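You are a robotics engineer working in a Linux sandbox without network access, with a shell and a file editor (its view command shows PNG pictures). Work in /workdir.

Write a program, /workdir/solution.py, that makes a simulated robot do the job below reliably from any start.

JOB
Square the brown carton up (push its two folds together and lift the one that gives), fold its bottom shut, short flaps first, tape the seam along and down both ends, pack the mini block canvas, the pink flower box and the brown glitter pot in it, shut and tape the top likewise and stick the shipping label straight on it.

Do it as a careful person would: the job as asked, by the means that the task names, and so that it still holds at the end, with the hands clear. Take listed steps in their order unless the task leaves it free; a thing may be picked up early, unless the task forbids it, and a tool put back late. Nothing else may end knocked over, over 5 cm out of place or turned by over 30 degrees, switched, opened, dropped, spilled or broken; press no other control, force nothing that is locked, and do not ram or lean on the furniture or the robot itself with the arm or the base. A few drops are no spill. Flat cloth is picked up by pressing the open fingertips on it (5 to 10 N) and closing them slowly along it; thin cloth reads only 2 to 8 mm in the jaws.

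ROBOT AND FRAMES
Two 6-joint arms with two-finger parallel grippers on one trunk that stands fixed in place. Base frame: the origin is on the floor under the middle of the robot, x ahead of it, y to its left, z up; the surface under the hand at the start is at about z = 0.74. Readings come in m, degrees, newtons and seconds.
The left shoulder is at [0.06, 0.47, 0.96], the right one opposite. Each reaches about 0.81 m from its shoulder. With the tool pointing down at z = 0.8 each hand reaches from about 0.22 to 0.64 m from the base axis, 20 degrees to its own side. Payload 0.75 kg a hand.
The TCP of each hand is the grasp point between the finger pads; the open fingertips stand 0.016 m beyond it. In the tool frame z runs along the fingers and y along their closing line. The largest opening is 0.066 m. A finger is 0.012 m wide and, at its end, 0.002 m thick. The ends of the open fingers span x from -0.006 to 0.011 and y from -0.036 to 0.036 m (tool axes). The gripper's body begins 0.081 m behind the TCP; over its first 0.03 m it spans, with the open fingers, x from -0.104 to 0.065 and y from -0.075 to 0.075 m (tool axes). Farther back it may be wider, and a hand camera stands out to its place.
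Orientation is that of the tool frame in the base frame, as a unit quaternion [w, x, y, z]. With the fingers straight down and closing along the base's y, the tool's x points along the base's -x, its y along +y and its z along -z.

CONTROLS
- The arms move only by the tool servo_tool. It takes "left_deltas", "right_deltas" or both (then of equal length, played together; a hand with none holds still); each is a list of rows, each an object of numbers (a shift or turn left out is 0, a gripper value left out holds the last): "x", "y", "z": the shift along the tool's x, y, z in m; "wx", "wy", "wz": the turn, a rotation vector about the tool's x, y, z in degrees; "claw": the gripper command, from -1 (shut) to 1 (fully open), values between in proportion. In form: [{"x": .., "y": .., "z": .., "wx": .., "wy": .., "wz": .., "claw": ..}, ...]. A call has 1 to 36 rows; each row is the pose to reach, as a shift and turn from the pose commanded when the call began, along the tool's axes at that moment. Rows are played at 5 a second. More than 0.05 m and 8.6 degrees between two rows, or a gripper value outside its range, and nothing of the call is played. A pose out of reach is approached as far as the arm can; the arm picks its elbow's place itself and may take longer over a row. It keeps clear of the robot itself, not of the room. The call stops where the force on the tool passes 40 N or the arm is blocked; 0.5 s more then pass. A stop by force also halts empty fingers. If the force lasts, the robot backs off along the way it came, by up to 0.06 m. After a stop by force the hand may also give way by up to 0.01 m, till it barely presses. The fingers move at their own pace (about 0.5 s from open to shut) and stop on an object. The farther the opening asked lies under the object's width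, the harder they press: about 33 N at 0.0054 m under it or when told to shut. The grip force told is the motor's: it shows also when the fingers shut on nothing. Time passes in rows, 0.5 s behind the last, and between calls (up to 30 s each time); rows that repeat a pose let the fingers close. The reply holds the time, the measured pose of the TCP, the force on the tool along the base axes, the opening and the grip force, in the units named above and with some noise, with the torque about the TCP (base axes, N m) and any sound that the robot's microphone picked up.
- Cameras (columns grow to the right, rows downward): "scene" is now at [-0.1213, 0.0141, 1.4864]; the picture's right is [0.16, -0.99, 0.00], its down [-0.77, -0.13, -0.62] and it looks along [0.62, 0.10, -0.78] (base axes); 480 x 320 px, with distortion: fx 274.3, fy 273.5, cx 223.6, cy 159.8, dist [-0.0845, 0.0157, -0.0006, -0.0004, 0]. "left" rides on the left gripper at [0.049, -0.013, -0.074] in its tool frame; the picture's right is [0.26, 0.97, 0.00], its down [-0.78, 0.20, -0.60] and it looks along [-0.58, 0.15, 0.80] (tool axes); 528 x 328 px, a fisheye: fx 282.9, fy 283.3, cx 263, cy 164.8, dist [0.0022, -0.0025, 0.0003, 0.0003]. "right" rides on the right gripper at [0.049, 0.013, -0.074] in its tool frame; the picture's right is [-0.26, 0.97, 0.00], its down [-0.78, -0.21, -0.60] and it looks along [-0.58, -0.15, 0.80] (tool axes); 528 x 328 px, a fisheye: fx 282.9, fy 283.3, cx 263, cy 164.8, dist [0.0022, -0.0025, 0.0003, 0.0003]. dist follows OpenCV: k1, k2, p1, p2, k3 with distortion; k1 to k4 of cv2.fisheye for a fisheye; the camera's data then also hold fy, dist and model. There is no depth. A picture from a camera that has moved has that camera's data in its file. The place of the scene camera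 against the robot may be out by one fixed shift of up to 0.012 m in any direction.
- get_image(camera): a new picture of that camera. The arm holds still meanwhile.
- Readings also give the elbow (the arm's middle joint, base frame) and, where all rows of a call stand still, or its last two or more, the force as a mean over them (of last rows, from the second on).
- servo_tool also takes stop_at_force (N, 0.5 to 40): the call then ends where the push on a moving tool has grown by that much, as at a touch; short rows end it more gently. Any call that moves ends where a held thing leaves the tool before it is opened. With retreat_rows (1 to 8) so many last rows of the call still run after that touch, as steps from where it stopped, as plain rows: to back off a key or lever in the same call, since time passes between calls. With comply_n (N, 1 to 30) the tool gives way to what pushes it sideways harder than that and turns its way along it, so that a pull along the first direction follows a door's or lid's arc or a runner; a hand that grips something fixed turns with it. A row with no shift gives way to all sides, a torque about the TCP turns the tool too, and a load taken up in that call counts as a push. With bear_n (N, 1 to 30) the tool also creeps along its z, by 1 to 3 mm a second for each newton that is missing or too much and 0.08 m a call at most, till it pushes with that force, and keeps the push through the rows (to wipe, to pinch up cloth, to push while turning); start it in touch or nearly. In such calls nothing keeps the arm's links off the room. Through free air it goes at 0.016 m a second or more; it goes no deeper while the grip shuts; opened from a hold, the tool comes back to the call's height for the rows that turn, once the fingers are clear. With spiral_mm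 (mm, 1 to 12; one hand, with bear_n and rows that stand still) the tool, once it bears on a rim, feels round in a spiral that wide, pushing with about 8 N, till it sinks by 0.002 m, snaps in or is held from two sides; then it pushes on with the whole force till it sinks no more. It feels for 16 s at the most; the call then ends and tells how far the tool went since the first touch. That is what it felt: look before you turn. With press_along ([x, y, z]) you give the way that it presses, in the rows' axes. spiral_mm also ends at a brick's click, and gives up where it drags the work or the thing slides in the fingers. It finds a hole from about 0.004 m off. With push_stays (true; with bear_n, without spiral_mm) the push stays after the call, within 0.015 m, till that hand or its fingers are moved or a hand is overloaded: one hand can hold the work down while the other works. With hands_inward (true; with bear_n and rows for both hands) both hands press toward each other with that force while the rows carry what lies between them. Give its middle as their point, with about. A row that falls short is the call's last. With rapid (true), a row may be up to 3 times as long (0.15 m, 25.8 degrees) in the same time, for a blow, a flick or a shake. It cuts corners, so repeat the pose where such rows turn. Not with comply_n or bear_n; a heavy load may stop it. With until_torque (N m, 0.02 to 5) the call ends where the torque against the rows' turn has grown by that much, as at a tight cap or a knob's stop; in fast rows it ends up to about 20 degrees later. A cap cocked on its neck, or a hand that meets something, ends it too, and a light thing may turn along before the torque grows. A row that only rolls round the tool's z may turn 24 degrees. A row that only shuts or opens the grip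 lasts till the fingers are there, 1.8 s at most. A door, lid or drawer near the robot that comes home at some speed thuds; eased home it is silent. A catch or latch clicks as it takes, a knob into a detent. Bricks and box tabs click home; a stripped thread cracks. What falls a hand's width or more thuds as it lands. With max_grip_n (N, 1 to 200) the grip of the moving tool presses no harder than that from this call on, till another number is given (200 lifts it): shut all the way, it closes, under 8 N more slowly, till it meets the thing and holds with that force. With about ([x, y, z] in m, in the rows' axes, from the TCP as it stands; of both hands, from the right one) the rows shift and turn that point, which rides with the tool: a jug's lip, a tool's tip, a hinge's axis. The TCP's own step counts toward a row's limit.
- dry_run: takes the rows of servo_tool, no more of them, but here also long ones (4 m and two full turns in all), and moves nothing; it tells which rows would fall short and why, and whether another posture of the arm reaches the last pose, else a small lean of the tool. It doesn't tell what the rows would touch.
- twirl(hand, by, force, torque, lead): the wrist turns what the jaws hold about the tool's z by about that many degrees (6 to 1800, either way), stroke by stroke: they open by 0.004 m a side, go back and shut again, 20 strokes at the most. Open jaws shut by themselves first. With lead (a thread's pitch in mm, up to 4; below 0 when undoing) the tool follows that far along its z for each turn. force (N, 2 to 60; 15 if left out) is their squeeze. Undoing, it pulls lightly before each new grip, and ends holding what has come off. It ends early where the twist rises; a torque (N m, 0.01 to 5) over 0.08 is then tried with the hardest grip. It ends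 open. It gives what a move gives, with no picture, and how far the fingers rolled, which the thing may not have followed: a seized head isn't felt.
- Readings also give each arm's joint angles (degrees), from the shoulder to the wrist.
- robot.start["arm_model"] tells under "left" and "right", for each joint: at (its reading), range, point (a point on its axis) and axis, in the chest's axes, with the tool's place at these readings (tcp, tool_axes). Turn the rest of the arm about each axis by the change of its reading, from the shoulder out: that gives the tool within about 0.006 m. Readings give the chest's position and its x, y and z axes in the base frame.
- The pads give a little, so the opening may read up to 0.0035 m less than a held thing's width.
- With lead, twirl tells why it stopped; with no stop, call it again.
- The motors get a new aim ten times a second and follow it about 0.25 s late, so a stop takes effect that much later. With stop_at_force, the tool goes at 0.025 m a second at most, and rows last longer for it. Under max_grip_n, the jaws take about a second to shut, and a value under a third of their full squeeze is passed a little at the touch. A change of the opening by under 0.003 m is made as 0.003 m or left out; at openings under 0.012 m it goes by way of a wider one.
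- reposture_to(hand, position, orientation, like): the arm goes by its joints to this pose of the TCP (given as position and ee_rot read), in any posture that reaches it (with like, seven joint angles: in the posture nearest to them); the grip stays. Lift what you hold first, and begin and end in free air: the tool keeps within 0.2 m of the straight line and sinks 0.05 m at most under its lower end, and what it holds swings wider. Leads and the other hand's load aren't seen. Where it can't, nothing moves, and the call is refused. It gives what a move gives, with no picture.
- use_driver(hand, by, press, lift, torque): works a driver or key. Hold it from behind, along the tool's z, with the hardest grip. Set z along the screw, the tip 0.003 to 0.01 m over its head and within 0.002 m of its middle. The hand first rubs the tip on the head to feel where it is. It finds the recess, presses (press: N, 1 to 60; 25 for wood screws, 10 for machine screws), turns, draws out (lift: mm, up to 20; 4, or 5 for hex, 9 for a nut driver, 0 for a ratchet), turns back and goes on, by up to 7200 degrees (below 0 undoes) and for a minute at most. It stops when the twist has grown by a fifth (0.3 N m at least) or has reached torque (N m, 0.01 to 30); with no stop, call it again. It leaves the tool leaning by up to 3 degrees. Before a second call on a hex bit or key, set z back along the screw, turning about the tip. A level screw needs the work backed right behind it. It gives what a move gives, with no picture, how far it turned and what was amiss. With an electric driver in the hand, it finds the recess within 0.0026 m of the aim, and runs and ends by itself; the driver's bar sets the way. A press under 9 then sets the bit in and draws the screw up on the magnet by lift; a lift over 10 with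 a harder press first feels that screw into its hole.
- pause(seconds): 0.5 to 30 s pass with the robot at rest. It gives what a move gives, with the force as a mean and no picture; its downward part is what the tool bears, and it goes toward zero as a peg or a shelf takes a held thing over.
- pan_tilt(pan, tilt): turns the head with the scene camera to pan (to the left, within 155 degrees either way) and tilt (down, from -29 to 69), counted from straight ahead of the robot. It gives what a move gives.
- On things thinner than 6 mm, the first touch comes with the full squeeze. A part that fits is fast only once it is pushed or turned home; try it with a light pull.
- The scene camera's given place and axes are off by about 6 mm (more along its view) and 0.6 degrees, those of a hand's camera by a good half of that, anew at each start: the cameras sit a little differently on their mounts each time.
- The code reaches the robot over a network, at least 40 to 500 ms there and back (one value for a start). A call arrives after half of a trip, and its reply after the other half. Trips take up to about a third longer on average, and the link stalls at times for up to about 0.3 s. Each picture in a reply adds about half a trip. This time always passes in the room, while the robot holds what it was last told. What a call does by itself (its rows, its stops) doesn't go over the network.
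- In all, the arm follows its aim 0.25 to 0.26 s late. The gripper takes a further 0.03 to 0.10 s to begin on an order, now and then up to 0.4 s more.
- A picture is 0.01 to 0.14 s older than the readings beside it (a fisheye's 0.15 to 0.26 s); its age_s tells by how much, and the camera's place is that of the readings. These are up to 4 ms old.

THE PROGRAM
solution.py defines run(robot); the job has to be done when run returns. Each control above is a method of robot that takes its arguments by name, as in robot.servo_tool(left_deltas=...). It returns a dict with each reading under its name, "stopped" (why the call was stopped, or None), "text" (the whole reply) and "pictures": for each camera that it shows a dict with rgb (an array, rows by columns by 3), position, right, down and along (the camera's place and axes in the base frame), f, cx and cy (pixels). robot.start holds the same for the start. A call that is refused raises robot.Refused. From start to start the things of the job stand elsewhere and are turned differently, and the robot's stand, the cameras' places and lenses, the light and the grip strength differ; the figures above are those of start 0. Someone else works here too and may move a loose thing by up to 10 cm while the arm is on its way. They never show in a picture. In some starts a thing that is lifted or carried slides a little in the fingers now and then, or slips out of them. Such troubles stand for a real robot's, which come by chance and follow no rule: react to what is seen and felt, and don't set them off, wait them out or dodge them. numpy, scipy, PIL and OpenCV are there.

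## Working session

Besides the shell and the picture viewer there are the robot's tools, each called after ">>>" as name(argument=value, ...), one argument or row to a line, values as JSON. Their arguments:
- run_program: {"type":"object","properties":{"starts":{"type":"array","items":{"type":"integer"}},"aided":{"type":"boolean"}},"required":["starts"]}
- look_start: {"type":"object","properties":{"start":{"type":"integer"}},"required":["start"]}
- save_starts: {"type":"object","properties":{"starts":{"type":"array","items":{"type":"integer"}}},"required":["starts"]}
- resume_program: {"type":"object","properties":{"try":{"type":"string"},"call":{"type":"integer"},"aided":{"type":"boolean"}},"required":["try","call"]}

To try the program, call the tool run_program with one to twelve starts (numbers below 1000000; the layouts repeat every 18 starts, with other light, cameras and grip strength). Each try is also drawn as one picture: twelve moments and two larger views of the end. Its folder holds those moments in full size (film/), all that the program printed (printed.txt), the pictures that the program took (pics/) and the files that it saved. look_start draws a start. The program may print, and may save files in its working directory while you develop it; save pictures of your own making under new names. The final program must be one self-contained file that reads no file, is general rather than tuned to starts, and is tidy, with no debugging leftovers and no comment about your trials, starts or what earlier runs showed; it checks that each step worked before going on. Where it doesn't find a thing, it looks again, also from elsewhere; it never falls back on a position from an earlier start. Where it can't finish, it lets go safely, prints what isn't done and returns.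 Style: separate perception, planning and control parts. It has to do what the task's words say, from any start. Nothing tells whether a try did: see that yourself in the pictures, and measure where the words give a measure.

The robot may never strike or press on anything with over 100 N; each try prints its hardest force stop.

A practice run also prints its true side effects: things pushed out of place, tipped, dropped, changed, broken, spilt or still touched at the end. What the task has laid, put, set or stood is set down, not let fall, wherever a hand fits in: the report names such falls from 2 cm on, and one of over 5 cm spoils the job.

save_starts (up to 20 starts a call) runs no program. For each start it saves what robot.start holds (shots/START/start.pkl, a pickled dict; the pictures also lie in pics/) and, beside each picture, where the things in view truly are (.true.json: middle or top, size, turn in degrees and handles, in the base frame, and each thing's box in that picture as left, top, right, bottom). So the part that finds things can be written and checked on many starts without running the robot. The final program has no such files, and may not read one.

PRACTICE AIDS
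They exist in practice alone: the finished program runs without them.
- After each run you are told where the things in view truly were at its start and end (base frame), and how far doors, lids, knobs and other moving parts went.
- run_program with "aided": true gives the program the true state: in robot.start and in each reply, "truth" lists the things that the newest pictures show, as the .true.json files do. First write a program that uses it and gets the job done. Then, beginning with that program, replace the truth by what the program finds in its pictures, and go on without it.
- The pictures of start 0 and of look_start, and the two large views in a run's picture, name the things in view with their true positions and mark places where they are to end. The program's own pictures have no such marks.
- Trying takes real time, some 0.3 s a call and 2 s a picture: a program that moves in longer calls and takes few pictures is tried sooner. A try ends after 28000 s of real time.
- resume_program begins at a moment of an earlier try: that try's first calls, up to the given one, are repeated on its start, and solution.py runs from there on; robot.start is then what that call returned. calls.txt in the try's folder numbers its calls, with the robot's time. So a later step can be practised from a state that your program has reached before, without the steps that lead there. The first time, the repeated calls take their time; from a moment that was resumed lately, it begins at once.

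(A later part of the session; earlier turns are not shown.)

```bash
cd /workdir && wc -l src/*.py dev/dbg.py && cat src/job.py
```

```text
   263 src/base.py
   193 src/bot.py
   727 src/job.py
   162 src/route.py
   368 src/sight.py
   271 src/things.py
   504 src/ways.py
   163 dev/dbg.py
  2651 total
# ======================================================================================
# The job
# ======================================================================================

# Where each hand's camera looks at the flat carton from, and how the hand is rolled, to show the errors of all joints.
CALIBRATION_EYES = {
    "right": [((0.27, -0.40, 1.03), 60), ((0.25, -0.32, 0.98), -60), ((0.24, -0.16, 0.99), 60), ((0.48, -0.21, 1.0), 30),
              ((0.45, -0.15, 1.04), -30), ((0.33, -0.25, 1.1), 0), ((0.42, -0.45, 0.98), 0), ((0.46, -0.45, 0.93), -60)],
    "left": [((0.32, 0.15, 0.99), -60), ((0.39, 0.09, 1.06), -60), ((0.23, 0.04, 1.0), -60), ((0.24, 0.01, 1.03), 60),
             ((0.34, 0.05, 1.0), 0), ((0.51, 0.10, 0.99), 30), ((0.42, 0.10, 0.95), -30), ((0.30, 0.10, 1.12), 90)]}
MIDDLE = vec(0.48, -0.15, TABLE)
TRIES = 5
MISHAPS = Trouble, ValueError, LookupError, cv2.error  # the latter come of pictures that show nothing to work on


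class Worker:
    """Looks for things, and takes the hands along plans."""

    def __init__(self, robot):
        self.bot = Bot(robot)
        self.planner = Planner(self.bot.arms)
        self.table, self.head, self.things = {}, np.zeros(6), {}

    @property
    def carton(self):
        return self.things[CARTON]

    def note(self, name, thing):
        self.things[name] = thing
        self.planner.things[name] = thing.blocks()
        return thing

    def shot(self, camera):
        view = self.bot.picture(camera)
        if camera in HANDS:
            return Shot(view.on_arm(self.bot.arms[camera]), self.table[camera])
        arms = [self.planner.body(hand, self.bot.posture(hand), self.bot.gap(hand)) for hand in HANDS]
        return Shot(view.moved(self.head), self.table[camera], arms)

    def spot(self, name, shot, span=0.12, turn=24):
        """The thing if the shot shows it, else None."""
        thing, score = locate(shot, self.things[name], span, turn)
        return self.note(name, thing) if score > 0.3 else None

    def find(self, name, span=0.12, turn=24):
        """Looks for a thing with the head, then with the hands out of the way, then with the hands' cameras."""
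        if self.spot(name, self.shot("scene"), span, turn):
            return self.things[name]
        self.park()
        if self.spot(name, self.shot("scene"), max(span, 0.3), 90):
            return self.things[name]
        for hand, x in itertools.product(HANDS, (0.3, 0.45)):
            pose = looking(hand, vec(x, 0.3 * SIDE[hand] - 0.1, 1.12), at_height(self.things[name].p, TABLE))
            if hand in self.table and self.planner.worth([leg(**{hand: pose})]) > 0:
                self.go(hand, [pose])
                found = self.spot(name, self.shot(hand), 0.25, 90)
                self.park(hand)
                if found:
                    return found
        raise Trouble(f"the {name} is nowhere to be seen")

    def sure(self, thing, *rivals):
        """How far the head's picture shows a thing rather than any of its rivals."""
        shot = self.shot("scene").masked(thing.colour)
        return min(favours(shot, thing, rival) for rival in rivals)

    def recognise(self, *cartons):
        """Looks which of these the carton is like now."""
        shot = self.shot("scene")
        self.note(CARTON, max((locate(shot, carton, 0.12, 24) for carton in cartons), key=lambda found: found[1])[0])

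    def back_off(self, hand, *offsets):
        """Shifts a hand as far as it reaches."""
        with contextlib.suppress(Trouble):
            self.bot.shift(hand, *offsets, step=0.015)

    def lift_out(self):
        """If the right hand reaches down into the carton, takes it straight up out of it."""
        aim, box = self.bot.aim("right"), self.carton.blocks()[0]
        if aim.R[2, 2] < -0.85 and box.distance(aim.p[None])[0] < 0:
            if not len(self.planner.load["right"]):
                self.bot.grip("right", OPEN)
            self.back_off("right", Z * (corners(box)[:, 2].max() + 0.06 - aim.p[2]))

    def let_go(self):
        """Takes the empty hands off whatever they touch, and parks them."""
        hands = [hand for hand in HANDS if not len(self.planner.load[hand])]
        for hand in hands:
            if self.planner.clearance(hand, [self.bot.posture(hand)], OPEN) < 0.015:
                back = -self.bot.aim(hand).R[:, 2] * 0.03
                self.back_off(hand, back + Z * 0.005, back + Z * 0.06)
        self.park(*hands)

    def go(self, hand, poses):
        """Takes the hand round all things to the first of the poses, in a posture that suits the others too."""
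        bot, planner = self.bot, self.planner
        end, gap = planner.track(hand, poses, bot.posture(hand)).joints[0], poses[0].gap
        other = planner.body(OTHER[hand], bot.posture(OTHER[hand]), OPEN)
        for _ in range(5 if bot.arms[hand].margin(end) > -2 else 0):
            why = bot.travel(hand, planner.route(hand, bot.posture(hand), end, OPEN if gap is None else gap, other), gap)
            if not why and np.abs(bot.readings(hand) + bot.arms[hand].offset - end).max() < 8:
                return
            bot.resync(hand)
            if not bot.now["stopped"] and planner.clearance(hand, [bot.posture(hand), end], OPEN) > 0.06:
                with contextlib.suppress(Trouble):
                    bot.swing_to(hand, end)
        raise Trouble(f"the {hand} hand does not get to {np.round(poses[0].p, 2)}")

    def park(self, *hands):
        for hand in hands or HANDS:
            if np.linalg.norm(self.bot.aim(hand).p - HOME[hand].p) > 0.01:
                self.go(hand, [HOME[hand]])

    def approach(self, plan):
        for hand, poses in joined(plan).items():
            self.go(hand, poses)

    def follow(self, plan, **options):
        """Takes the hands through the legs of a plan."""
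        for ways, pace in plan:
            why = self.bot.move(**ways, **pace, **options)
            if why:
                raise Trouble(f"a hand was stopped ({why})")

    def choose(self, options, make, ignore=()):
        """The plan for the best of the options."""
        value, arguments = self.planner.best(options, make, ignore)
        if value < -0.5:
            raise Trouble("the hands have no room or no reach for it")
        return arguments

    def begin(self, name, make):
        """Brings the hands to the start of the plan make(thing), and returns the plan unless the thing has moved meanwhile."""
        for _ in range(4):
            old = self.find(name)
            self.approach(make(old))
            thing = self.spot(name, self.shot("scene")) or old
            if moved(old, thing) < 0.012:
                return make(thing)
            self.park()
        raise Trouble(f"the {name} keeps moving")


class Job(Worker):
    """The steps of the job; each ends with a check that it has worked."""

    def __init__(self, robot):
        super().__init__(robot)
        self.slip = self.gun_home = self.taken = self.label_skew = None
        self.failures, self.gape, self.drift, self.pry = 0, 0.0, 0.0, 0.0

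    def attempt(self, step, *arguments):
        """Does a step, and again after a failure, from hands that are empty and clear."""
        for self.failures in range(TRIES):
            try:
                return step(*arguments)
            except MISHAPS as trouble:
                last = trouble
                self.recover()
        raise last

    @property
    def aside(self):
        """Once a step has failed twice, it is aimed a little to either side."""
        return (0, 0, 0.007, -0.007, 0)[self.failures]

    def recover(self):
        for action in (self.withdraw_gun, self.lift_out, self.put_item_back, self.let_go, self.put_gun_back, self.park,
                       lambda: self.find(CARTON, 0.25, 56)):
            with contextlib.suppress(*MISHAPS):
                action()

    def look_round(self):
        """Finds the things on the table, and how the arms and the cameras are off."""
        self.bot.call("pan_tilt", pan=-10, tilt=48)
        self.planner.things["unseen"] = [Block.spanning((0.62, -1, 0), (1, 1, 1.0)), Block.spanning((0, -1, 0), (1, 1, 0.84))]
        self.park()
        self.table["scene"] = table_colour([self.bot.picture("scene")])
        self.things = {CARTON: Flat(MIDDLE, 90), GUN: Gun.lying(MIDDLE - Y * 0.33, 0),
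                       LABEL: Label(at_height(MIDDLE + Y * 0.3, Label.FED), 0), LEAFLET: Leaflet(MIDDLE + X * 0.18, 0)}
        self.things.update({name: Item(MIDDLE + Y * 0.25, 0, name) for name in ITEMS})
        self.spot(LEAFLET, self.shot("scene"), 0.22, 32)
        self.calibrate()
        shot = self.shot("scene")
        self.spot(LEAFLET, shot)
        for name in (GUN, LABEL) + ITEMS:
            if not self.spot(name, shot, 0.3, 90 if name in ITEMS else 60):
                self.find(name, 0.4, 90)
        del self.planner.things["unseen"]

    def calibrate(self):
        for _ in range(3):
            flat, views = self.find(CARTON, 0.26, 60), {hand: [] for hand in HANDS}
            for hand, eyes in CALIBRATION_EYES.items():
                for eye, roll in eyes:
                    pose = looking(hand, vec(*eye), flat.p, roll)
                    if self.planner.worth([leg(**{hand: pose})], ("unseen",)) > 0:
                        self.go(hand, [pose])
                        views[hand].append(self.bot.picture(hand))
                self.park(hand)
                self.table[hand] = table_colour(views[hand])
            scene = Shot(self.bot.picture("scene"), self.table["scene"])
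            if moved(flat, self.find(CARTON)) < 0.005:
                arms, head, fit = calibrate(flat, scene, {hand: [Shot(v, self.table[hand]) for v in views[hand]] for hand in HANDS})
                if fit > 0.55:
                    self.bot.arms.update(arms)
                    self.head = head
                    return
        raise Trouble("the cameras' pictures do not agree")

    def make_room(self):
        """Moves items that are in the way, and slides the flat carton to where both hands get at its folds."""
        for _ in range(4):
            flat = self.find(CARTON)
            goal, room = clearing(self.planner, flat, [self.find(name, turn=90) for name in ITEMS])
            blocking = [self.things[name] for name in ITEMS if leeway(self.things[name], *room) < 0.008]
            for item in sorted(blocking, key=lambda item: -item.p[1]):
                self.move_item("left", item.name, [(cost, p, yaw) for cost, p, yaw in OUT_OF_THE_WAY
                                                   if leeway(item._replace(p=p, yaw=yaw), *room) > 0.025])
            if moved(flat, goal) > 0.01:
                self.drag_carton(goal)
            elif not blocking:
                return

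    def drag_carton(self, goal):
        """One hand hardly turns the carton as it slides it, so for a turn both take part if they can."""
        turn = abs(wrap(goal.yaw - self.carton.yaw))
        options = [(lean / 100 + 0.5 * (turn > 12), lean, {"right": 0.0}) for lean in (0, 6, 12)]
        if turn > 12 and isinstance(self.carton, Flat):
            options += [(0, 12, {"left": spot, "right": spot - 0.23}) for spot in (0.13, 0.155)]
        how = self.choose(options, lambda *how: dragging(self.carton, goal, *how), (CARTON, "table"))
        self.follow(self.begin(CARTON, lambda carton: dragging(carton, goal, *how))[1:])
        self.note(CARTON, goal)
        self.park()
        self.find(CARTON)

    def take_item(self, hand, name, how_for):
        """Grips an item; how_for(item) tells how, and that is returned."""
        for _ in range(4):
            old = self.find(name, turn=90)
            how = how_for(old)
            self.approach(picking(hand, old, *how))
            item = self.spot(name, self.shot(hand), 0.035, 12)
            if item and moved(old, item) < 0.02:
                self.follow(picking(hand, item, *how)[1:])
                self.bot.grip(hand, 0.0, 7, 8)
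                if self.holds(hand, item):
                    grasp = grasp_of(item, *how)._replace(gap=None)
                    self.taken = hand, item, grasp
                    self.planner.load[hand] = (corners(item.blocks()[0]) - grasp.p) @ grasp.R
                    del self.planner.things[name]
                    return how
                self.release(hand)
            self.park(hand)
        raise Trouble(f"the {hand} hand gets no hold of the {name}")

    def holds(self, hand, item):
        return abs(self.bot.gap(hand) + 0.002 - item.size[1]) < 0.007

    def release(self, hand, rise=0.07):
        self.taken, self.planner.load[hand] = None, np.zeros((0, 3))
        self.bot.grip(hand, OPEN, 4)
        self.bot.shift(hand, Z * rise, step=0.018)

    def put_item_back(self):
        """If a hand was stopped with an item, sets that down where it was taken."""
        if self.taken:
            hand, item, grasp = self.taken
            if self.bot.gap(hand) > 0.02:
                self.go(hand, [shifted(grasp, Z * 0.048)])
                self.follow([leg(**{hand: grasp}, step=0.012, hold=2)])
            self.note(item.name, item)
            self.release(hand)

    def move_item(self, hand, name, places):
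        goals = []

        def how_for(item):
            value, (goal, *how) = moving(self.planner, hand, item, places)
            if value < -0.5:
                raise Trouble(f"the {hand} hand has no room or no reach for the {name}")
            goals.append(goal)
            return how

        how = self.take_item(hand, name, how_for)
        self.follow(carrying(hand, self.things[name], goals[-1], *how))
        self.note(name, goals[-1])
        self.release(hand)
        self.park(hand)

    def square(self):
        """Squares the carton up; if a try has left it partly open, it is first pressed flat again."""
        if self.gape:
            self.drag_carton(Flat(at_height(self.carton.p + Y * 0.03 * sin(self.carton.angle), TABLE), self.carton.yaw))
        self.make_room()
        options = [(abs(spot) * 3 + k / 10, spot, SQUARING_GOAL + by)
                   for spot in (0, 0.02, -0.02, 0.035, -0.035) for k, by in enumerate((ZERO, Y * 0.015, -Y * 0.012, -X * 0.015))]
        spot, goal = self.choose(options, lambda *how: squaring(self.carton, *how), ("table", CARTON))
        plan, flat = self.begin(CARTON, lambda flat: squaring(flat, spot, goal, gape=self.gape)), self.carton
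        try:
            self.follow(plan[:1])
            lifts = [self.feel_table(hand, plan[1].ways[hand][0]) for hand in HANDS]
            self.open_up(flat, squaring(flat, spot, goal, lifts, self.gape)[2:])
            self.note(CARTON, Carton.opened(goal, 90, 88))
        finally:
            self.let_go()
            self.recognise(flat, *(Carton.opened(goal, 90, angle) for angle in range(15, 101, 8)))
< truncated lines 317-435 >
...)
            self.planner.load["right"] = np.zeros((0, 3))
        else:
            held = Gun.held(*slip)
            self.bot.bear("right", Gun.WEIGHT, held.at(Gun.CENTRE), held.at(Gun.ROLLER))
            self.planner.load["right"] = np.vstack([block.points(0.03) for block in held.blocks()])
            self.planner.things.pop(GUN, None)

    def look_at_gun(self):
        """Looks how the gun lies in the hand."""
        self.carry_gun(gun_slip(self.shot("scene"), self.bot.where("right"), self.slip))

    def has_gun(self, shot):
        """Whether the gun lies in the hand so that it can be worked with."""
        return self.slip[1] < 8 and seated(shot, self.bot.where("right"))

    def take_gun(self):
        for _ in range(5):
            old = self.find(GUN, turn=60)
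            self.approach(taking_gun(old))
            gun = self.spot(GUN, self.shot("right"), 0.035, 12)
            if gun and moved(old, gun) < 0.02:
                self.gun_home = self.gun_home or gun
                gun = gun.nudged(gun.R[:, 0] * ((old.p - gun.p) @ gun.R[:, 0] / 2 + 0.003))
                self.follow(taking_gun(gun)[1:])
                self.bot.shift("right", Z * np.clip((self.bot.now["right_ft_force"][2] - 8) / 2500, 0, 0.003))
                self.bot.grip("right", 0.0, 4)
                self.carry_gun(np.zeros(3))
                stopped = self.bot.shift("right", Z * 0.035, step=0.012, hold=1)
                self.look_at_gun()
                if not stopped and self.slip[0] < 0.009 and self.has_gun(self.shot("right")):
                    return
                self.lay_gun(gun)
            self.park("right")
        raise Trouble("the right hand gets no hold of the tape gun")

    def lay_gun(self, place):
        if self.bot.gap("right") > 0.01:
            self.approach(laying_down(place, *self.slip))
            self.look_at_gun()
            plan = laying_down(place, *self.slip)
            self.follow(plan[:2])
            self.carry_gun(None)
            self.follow(plan[2:], despite=SPRINGING)
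            self.note(GUN, place)
        self.carry_gun(None)
        self.note(GUN, self.things[GUN])
        self.bot.grip("right", 0.053, 3)
        self.back_off("right", Z * 0.1)

    def withdraw_gun(self):
        """If the hand was stopped with the gun at the carton, takes it off so far that the tape tears; the other hand holds on."""
        if self.slip is not None:
            s, z = self.roller()
            if abs(s) < END + 0.04 and -0.08 < z < 0.03:
                if not self.bot.push["left"].any():
                    with contextlib.suppress(Trouble):
                        self.follow(pressing_corner(self.carton))
                out = self.carton.along * np.sign(s)
                for by in (out * 0.03 * (z < 0), Z * (max(0.0, -z) + 0.06), Z * 0.03 - out * 0.13):
                    self.back_off("right", by)

    def put_gun_back(self):
        """Lays the gun where it lay; while the carton has yet to be turned over, no nearer to it than leaves room for that."""
        if self.slip is None:
            return
        aside = np.clip(self.gun_home.p[1] + 0.5, 0, 0.08) if self.carton.up == "bottom" else 0.0
        place = self.gun_home.nudged((0, -aside, 0))
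        for _ in range(3):
            if self.slip is not None:
                self.lay_gun(place)
            self.park("right")
            gun = self.find(GUN, turn=60)
            if apart(gun.p, place.p) < 0.03 and abs(wrap(gun.yaw - place.yaw)) < 18:
                return
            self.take_gun()
        raise Trouble("the tape gun is not back in its place")

    def roll(self, places, step=0.006):
        """Takes the gun's roller through places; returns what was heard meanwhile."""
        self.bot.listen()
        aimed = self.carton._replace(p=self.carton.at(0, -self.drift, 0))
        self.follow([leg(right=[rolling(aimed, Gun.held(*self.slip, self.pry), *place) for place in places], step=step, turn=4, hold=2)])
        return self.bot.listen()

    def gun_at(self, pose):
        return Gun.held(*self.slip, self.pry).placed(pose.p, pose.R)

    def roller(self):
        """How far along the seam and above the lid the gun's roller is, going by the arm's readings."""
        p = self.gun_at(self.bot.where("right")).at(Gun.ROLLER) - self.carton.at(0, 0, LID)
        return p @ self.carton.along, p[2]

    def steer(self):
        """Looks how far across the seam the roller is from where it is aimed, to allow for that from now on."""
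        shot = self.shot("right")
        if self.roller()[1] > 0 and not self.has_gun(shot):
            raise Trouble("the tape gun has slipped in the hand")
        aimed = (self.gun_at(self.bot.aim("right")).at(Gun.ROLLER) - self.carton.p) @ np.cross(self.carton.along, Z)
        seen = off_seam(shot, self.carton, self.gun_at(self.bot.where("right")))
        self.drift += np.clip(seen - aimed - self.drift, -0.012, 0.012)

    def roll_up(self):
        """Presses the roller on the right end until tape is heard to come off, and rolls up step by step.

        Where the gun gives, the hand follows up to keep its push.
        """
        heard = ""
        for way in ("touch", "insist", "climb"):
            for s, *rest in TAPE_WAY[way]:
                if way != "insist" or "rip" not in heard:
                    heard += self.roll([(s + np.clip(ROLLED + self.roller()[0] - 0.008, 0, 0.008), *rest)])
        return heard

    def roll_down(self):
        """Rolls down the left end step by step. Where the gun pries the jaws, the hand rolls against it to keep its push.

        That is done again until tape is heard to come off all the way, and from lower if the roller hung on the edge.
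        """
        options = [(0, 18), (0.1, 22), (0.3, 26), (0.5, 30), (0.8, 34)]
        way = descent(*self.choose(options, lambda tilt: taping(self.carton, self.slip, tilt), (CARTON,)))
        top = 0.0
        for again in range(4):
            if again:
                self.roll([(way[0][0], self.roller()[1], *way[0][2:])])
            places = [(s, min(z, top), *rest) for s, z, *rest in way]
            self.roll(places[:3])
            heard = ""
            for place in places[3:]:
                self.pry = np.clip(self.pry + np.clip((ROLLED - self.roller()[0]) / 0.0016, -2, 6), 0, MOST_PRY)
                heard += self.roll([place])
            if self.roller()[1] > -0.033:
                top = places[2][1] - 0.007
            elif again and "rip" in heard:
                return
            self.steer()

    def lay_tape(self):
        """Rolls tape up the right end, along the seam and down the left end, while the left hand holds the carton."""
        if not self.stayed(self.carton):
            raise Trouble("the carton has moved under the hand")
        self.approach(taping(self.carton, self.slip))
        self.pry = self.drift = 0.0
        self.roll(TAPE_WAY["hover"], 0.015)
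        self.look_at_gun()
        self.steer()
        self.roll(TAPE_WAY["come"], 0.015)
        heard = self.roll_up()
        if (self.bot.where("right").p - self.bot.aim("right").p) @ self.carton.along > 0.025:
            raise Trouble("the carton gives way to the tape gun")
        if "rip" not in heard + self.roll(TAPE_WAY["mount"]):
            raise Trouble("the tape does not stick")
        self.bot.shift("left", Z * 0.03 + self.carton.along * 0.015, step=0.01)
        self.follow([leg(left=holding_corner(self.carton, 0.03))])
        for place in TAPE_WAY["cross"]:
            self.steer()
            self.roll([place])
        self.look_at_gun()
        self.follow(pressing_corner(self.carton))
        self.steer()
        self.roll(TAPE_WAY["round"])
        self.roll_down()
        self.cut_tape()
        self.back_off("left", Z * 0.025 + self.carton.along * 0.02)
        self.park("left")

    def cut_tape(self):
        """Raises the gun's handle until its blade is heard to cut, and takes the gun away."""
        with contextlib.suppress(Trouble):
            for place in TAPE_WAY["cut"]:
                if "snap" in self.roll([place]):
                    break
        self.pry = self.drift = 0.0
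        self.roll(TAPE_WAY["leave"], 0.015)

    def is_taped(self):
        """Whether the flaps stay shut, and tape shows all along the seam and on both ends."""
        carton, across = self.find(CARTON), np.cross(self.carton.along, Z)
        shot = self.shot("scene")
        found = [taped(shot, np.array([carton.at(s, 0, LID) for s in np.linspace(-0.1, 0.1, 11)]), across)]
        for hand in HANDS:
            options = [(abs(far - 0.14) + abs(high - 0.06), far, high) for far in (0.14, 0.11, 0.17) for high in (0.06, 0.1, 0.14)]
            self.approach(at_tails(carton, hand, *self.choose(options, lambda *how: at_tails(carton, hand, *how))))
            tail = np.array([carton.at(SIDE[hand] * END, 0, LID - z) for z in np.arange(0.012, 0.08, 0.006)])
            found.append(taped(self.shot(hand), tail, across))
            self.park(hand)
        length = 7 if self.failures < 2 else 5
        return found[0].min() > 0.2 and all(tail[:2].min() > 0.35 and tail[:length].min() > 0.13 for tail in found[1:])

    def tape(self):
        self.straighten(TAPING)
        self.hold_shut()
        self.take_gun()
        self.lay_tape()
        self.put_gun_back()
        if not self.is_taped():
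            raise Trouble("the tape is not all on")

    def is_packed(self, name):
        """Whether the right hand's camera sees an item in the carton."""
        carton = self.find(CARTON)
        self.approach(over_opening(carton))
        shown = area_inside(self.shot("right"), carton, self.things[name].colour)
        self.park("right")
        return shown > 0.0018

    def free_item(self, name):
        """If the left hand has no room at an item, moves its nearest neighbour away; and takes it off the carton's place."""
        item, things = self.find(name, turn=90), self.planner.things
        if self.planner.best(grasp_options(item), lambda *how: picking("left", item, *how), (name,))[0] < 0.1:
            neighbours = [other for other in (CARTON, *ITEMS) if other != name and other in things]
            nearest = min(neighbours, key=lambda other: nearness(item.blocks(), things[other]))
            if nearest == CARTON:
                self.shift_carton("top", away_from(item))
            else:
                self.move_item("left", nearest, OUT_OF_THE_WAY)
        if nearness(item.blocks(), WORK_ROOM) < 0:
            self.move_item("left", name, OUT_OF_THE_WAY)

    def pack(self, name):
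        """The left hand passes an item on by way of the table, and the right one sets it into the carton."""
        def how_for(item):
            turn = 15 - item.yaw if item.round else 180 * round((15 - item.yaw) / 180)
            return self.choose([(0, turn, STOWING_LEAN)], lambda *how: picking("right", item, *how), ITEMS)

        if self.failures:
            if self.is_packed(name):
                self.planner.things.pop(name, None)
                return
            self.free_item(name)
        self.straighten(PACKING)
        for other in ITEMS:
            if other != name and other in self.planner.things and nearness(self.find(other, turn=90).blocks(), RELAY_ROOM) < 0:
                self.move_item("left", other, OUT_OF_THE_WAY)
        self.move_item("left", name, relays(self.planner, self.things[name]))
        self.take_item("right", name, how_for)
        start = self.bot.aim("right")
        self.follow([leg(right=shifted(start, Z * 0.04), step=0.012),
                     leg(right=start._replace(p=at_height(start.p, self.carton.p[2] + LEGS + 0.06)))])
        plan = stowing(self.find(CARTON), self.things[name], self.aside)
        self.follow(plan)
        self.release("right", (plan[0].ways["right"][0].p - self.bot.aim("right").p)[2])
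        if not self.is_packed(name):
            raise Trouble(f"the {name} is not seen in the carton")

    def grip_label(self, skew):
        """Grips the label's free end; less far in if the jaws have caught the feeder's edge as well."""
        self.follow(self.begin(LABEL, lambda label: taking_label(label, skew))[1:2])
        for bite in LABEL_BITES:
            self.follow(taking_label(self.things[LABEL], skew, bite)[2:3], despite=SPRINGING)
            self.bot.grip("left", 0.0, 4)
            if self.bot.gap("left") < 0.0022:
                return self.things[LABEL]
            self.bot.grip("left", 0.018)
        raise Trouble("the jaws do not get the label alone")

    def take_label(self):
        self.straighten(LABELLING)
        label = self.find(LABEL)
        skew, = self.choose([(k / 10, -7.5 * k) for k in range(6)], lambda skew: taking_label(label, skew), (LABEL,))
        label = self.grip_label(skew)
        self.follow(taking_label(label, skew)[3:], despite=SPRINGING)
        if locate(self.shot("scene"), label, 0.02, 8)[1] > 0.3:
            raise Trouble("the label is still on its feeder")
        self.label_skew, hand = skew, self.bot.aim("left")
        self.planner.load["left"] = np.array([heading(label.yaw) * far + heading(label.yaw + 90) * side - Z * sag for side in (-0.04, 0.04)
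                                              for far, sag in ((0.05, 0.03), (0.1, 0.0), (0.08, 0.07))]) @ hand.R

    def stick_label(self):
        if self.label_skew is not None:
            plan = self.begin(CARTON, lambda carton: labelling(label_on(carton), self.label_skew))
            self.label_skew, self.planner.load["left"] = None, np.zeros((0, 3))
            self.follow(plan, despite=SPRINGING)
        self.park()
        carton = self.find(CARTON)
        self.note(LABEL, label_on(carton))
        label = self.spot(LABEL, self.shot("scene"), 0.04, 20)
        if not label or abs(wrap(label.yaw - carton.yaw)) > 6:
            raise Trouble("the label is not seen straight on the carton")

    def steps(self):
        """Each step: what it is called, its method and its arguments."""
        def shutting(end):
            return [(f"fold the short {end} flaps", self.fold_short_flaps), (f"fold the long {end} flaps", self.fold_long_flaps),
                    (f"tape the {end}", self.tape)]

        return [("find the things", self.look_round), ("square the carton up", self.square),
                ("stand it bottom up", self.turn_up, "bottom"), *shutting("bottom"), ("turn it over", self.turn_up, "top"),
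                *((f"pack the {name}", self.pack, name) for name in ITEMS), *shutting("top"),
                ("take the label", self.take_label), ("stick the label on", self.stick_label)]


def run(robot):
    job = Job(robot)
    steps = job.steps()
    for k, (_, *step) in enumerate(steps):
        try:
            job.attempt(*step)
        except MISHAPS as trouble:
            print(f"Stopped, because {trouble}. Not done: " + ", ".join(words for words, *_ in steps[k:]) + ".")
            return
    print("The job is done.")
```

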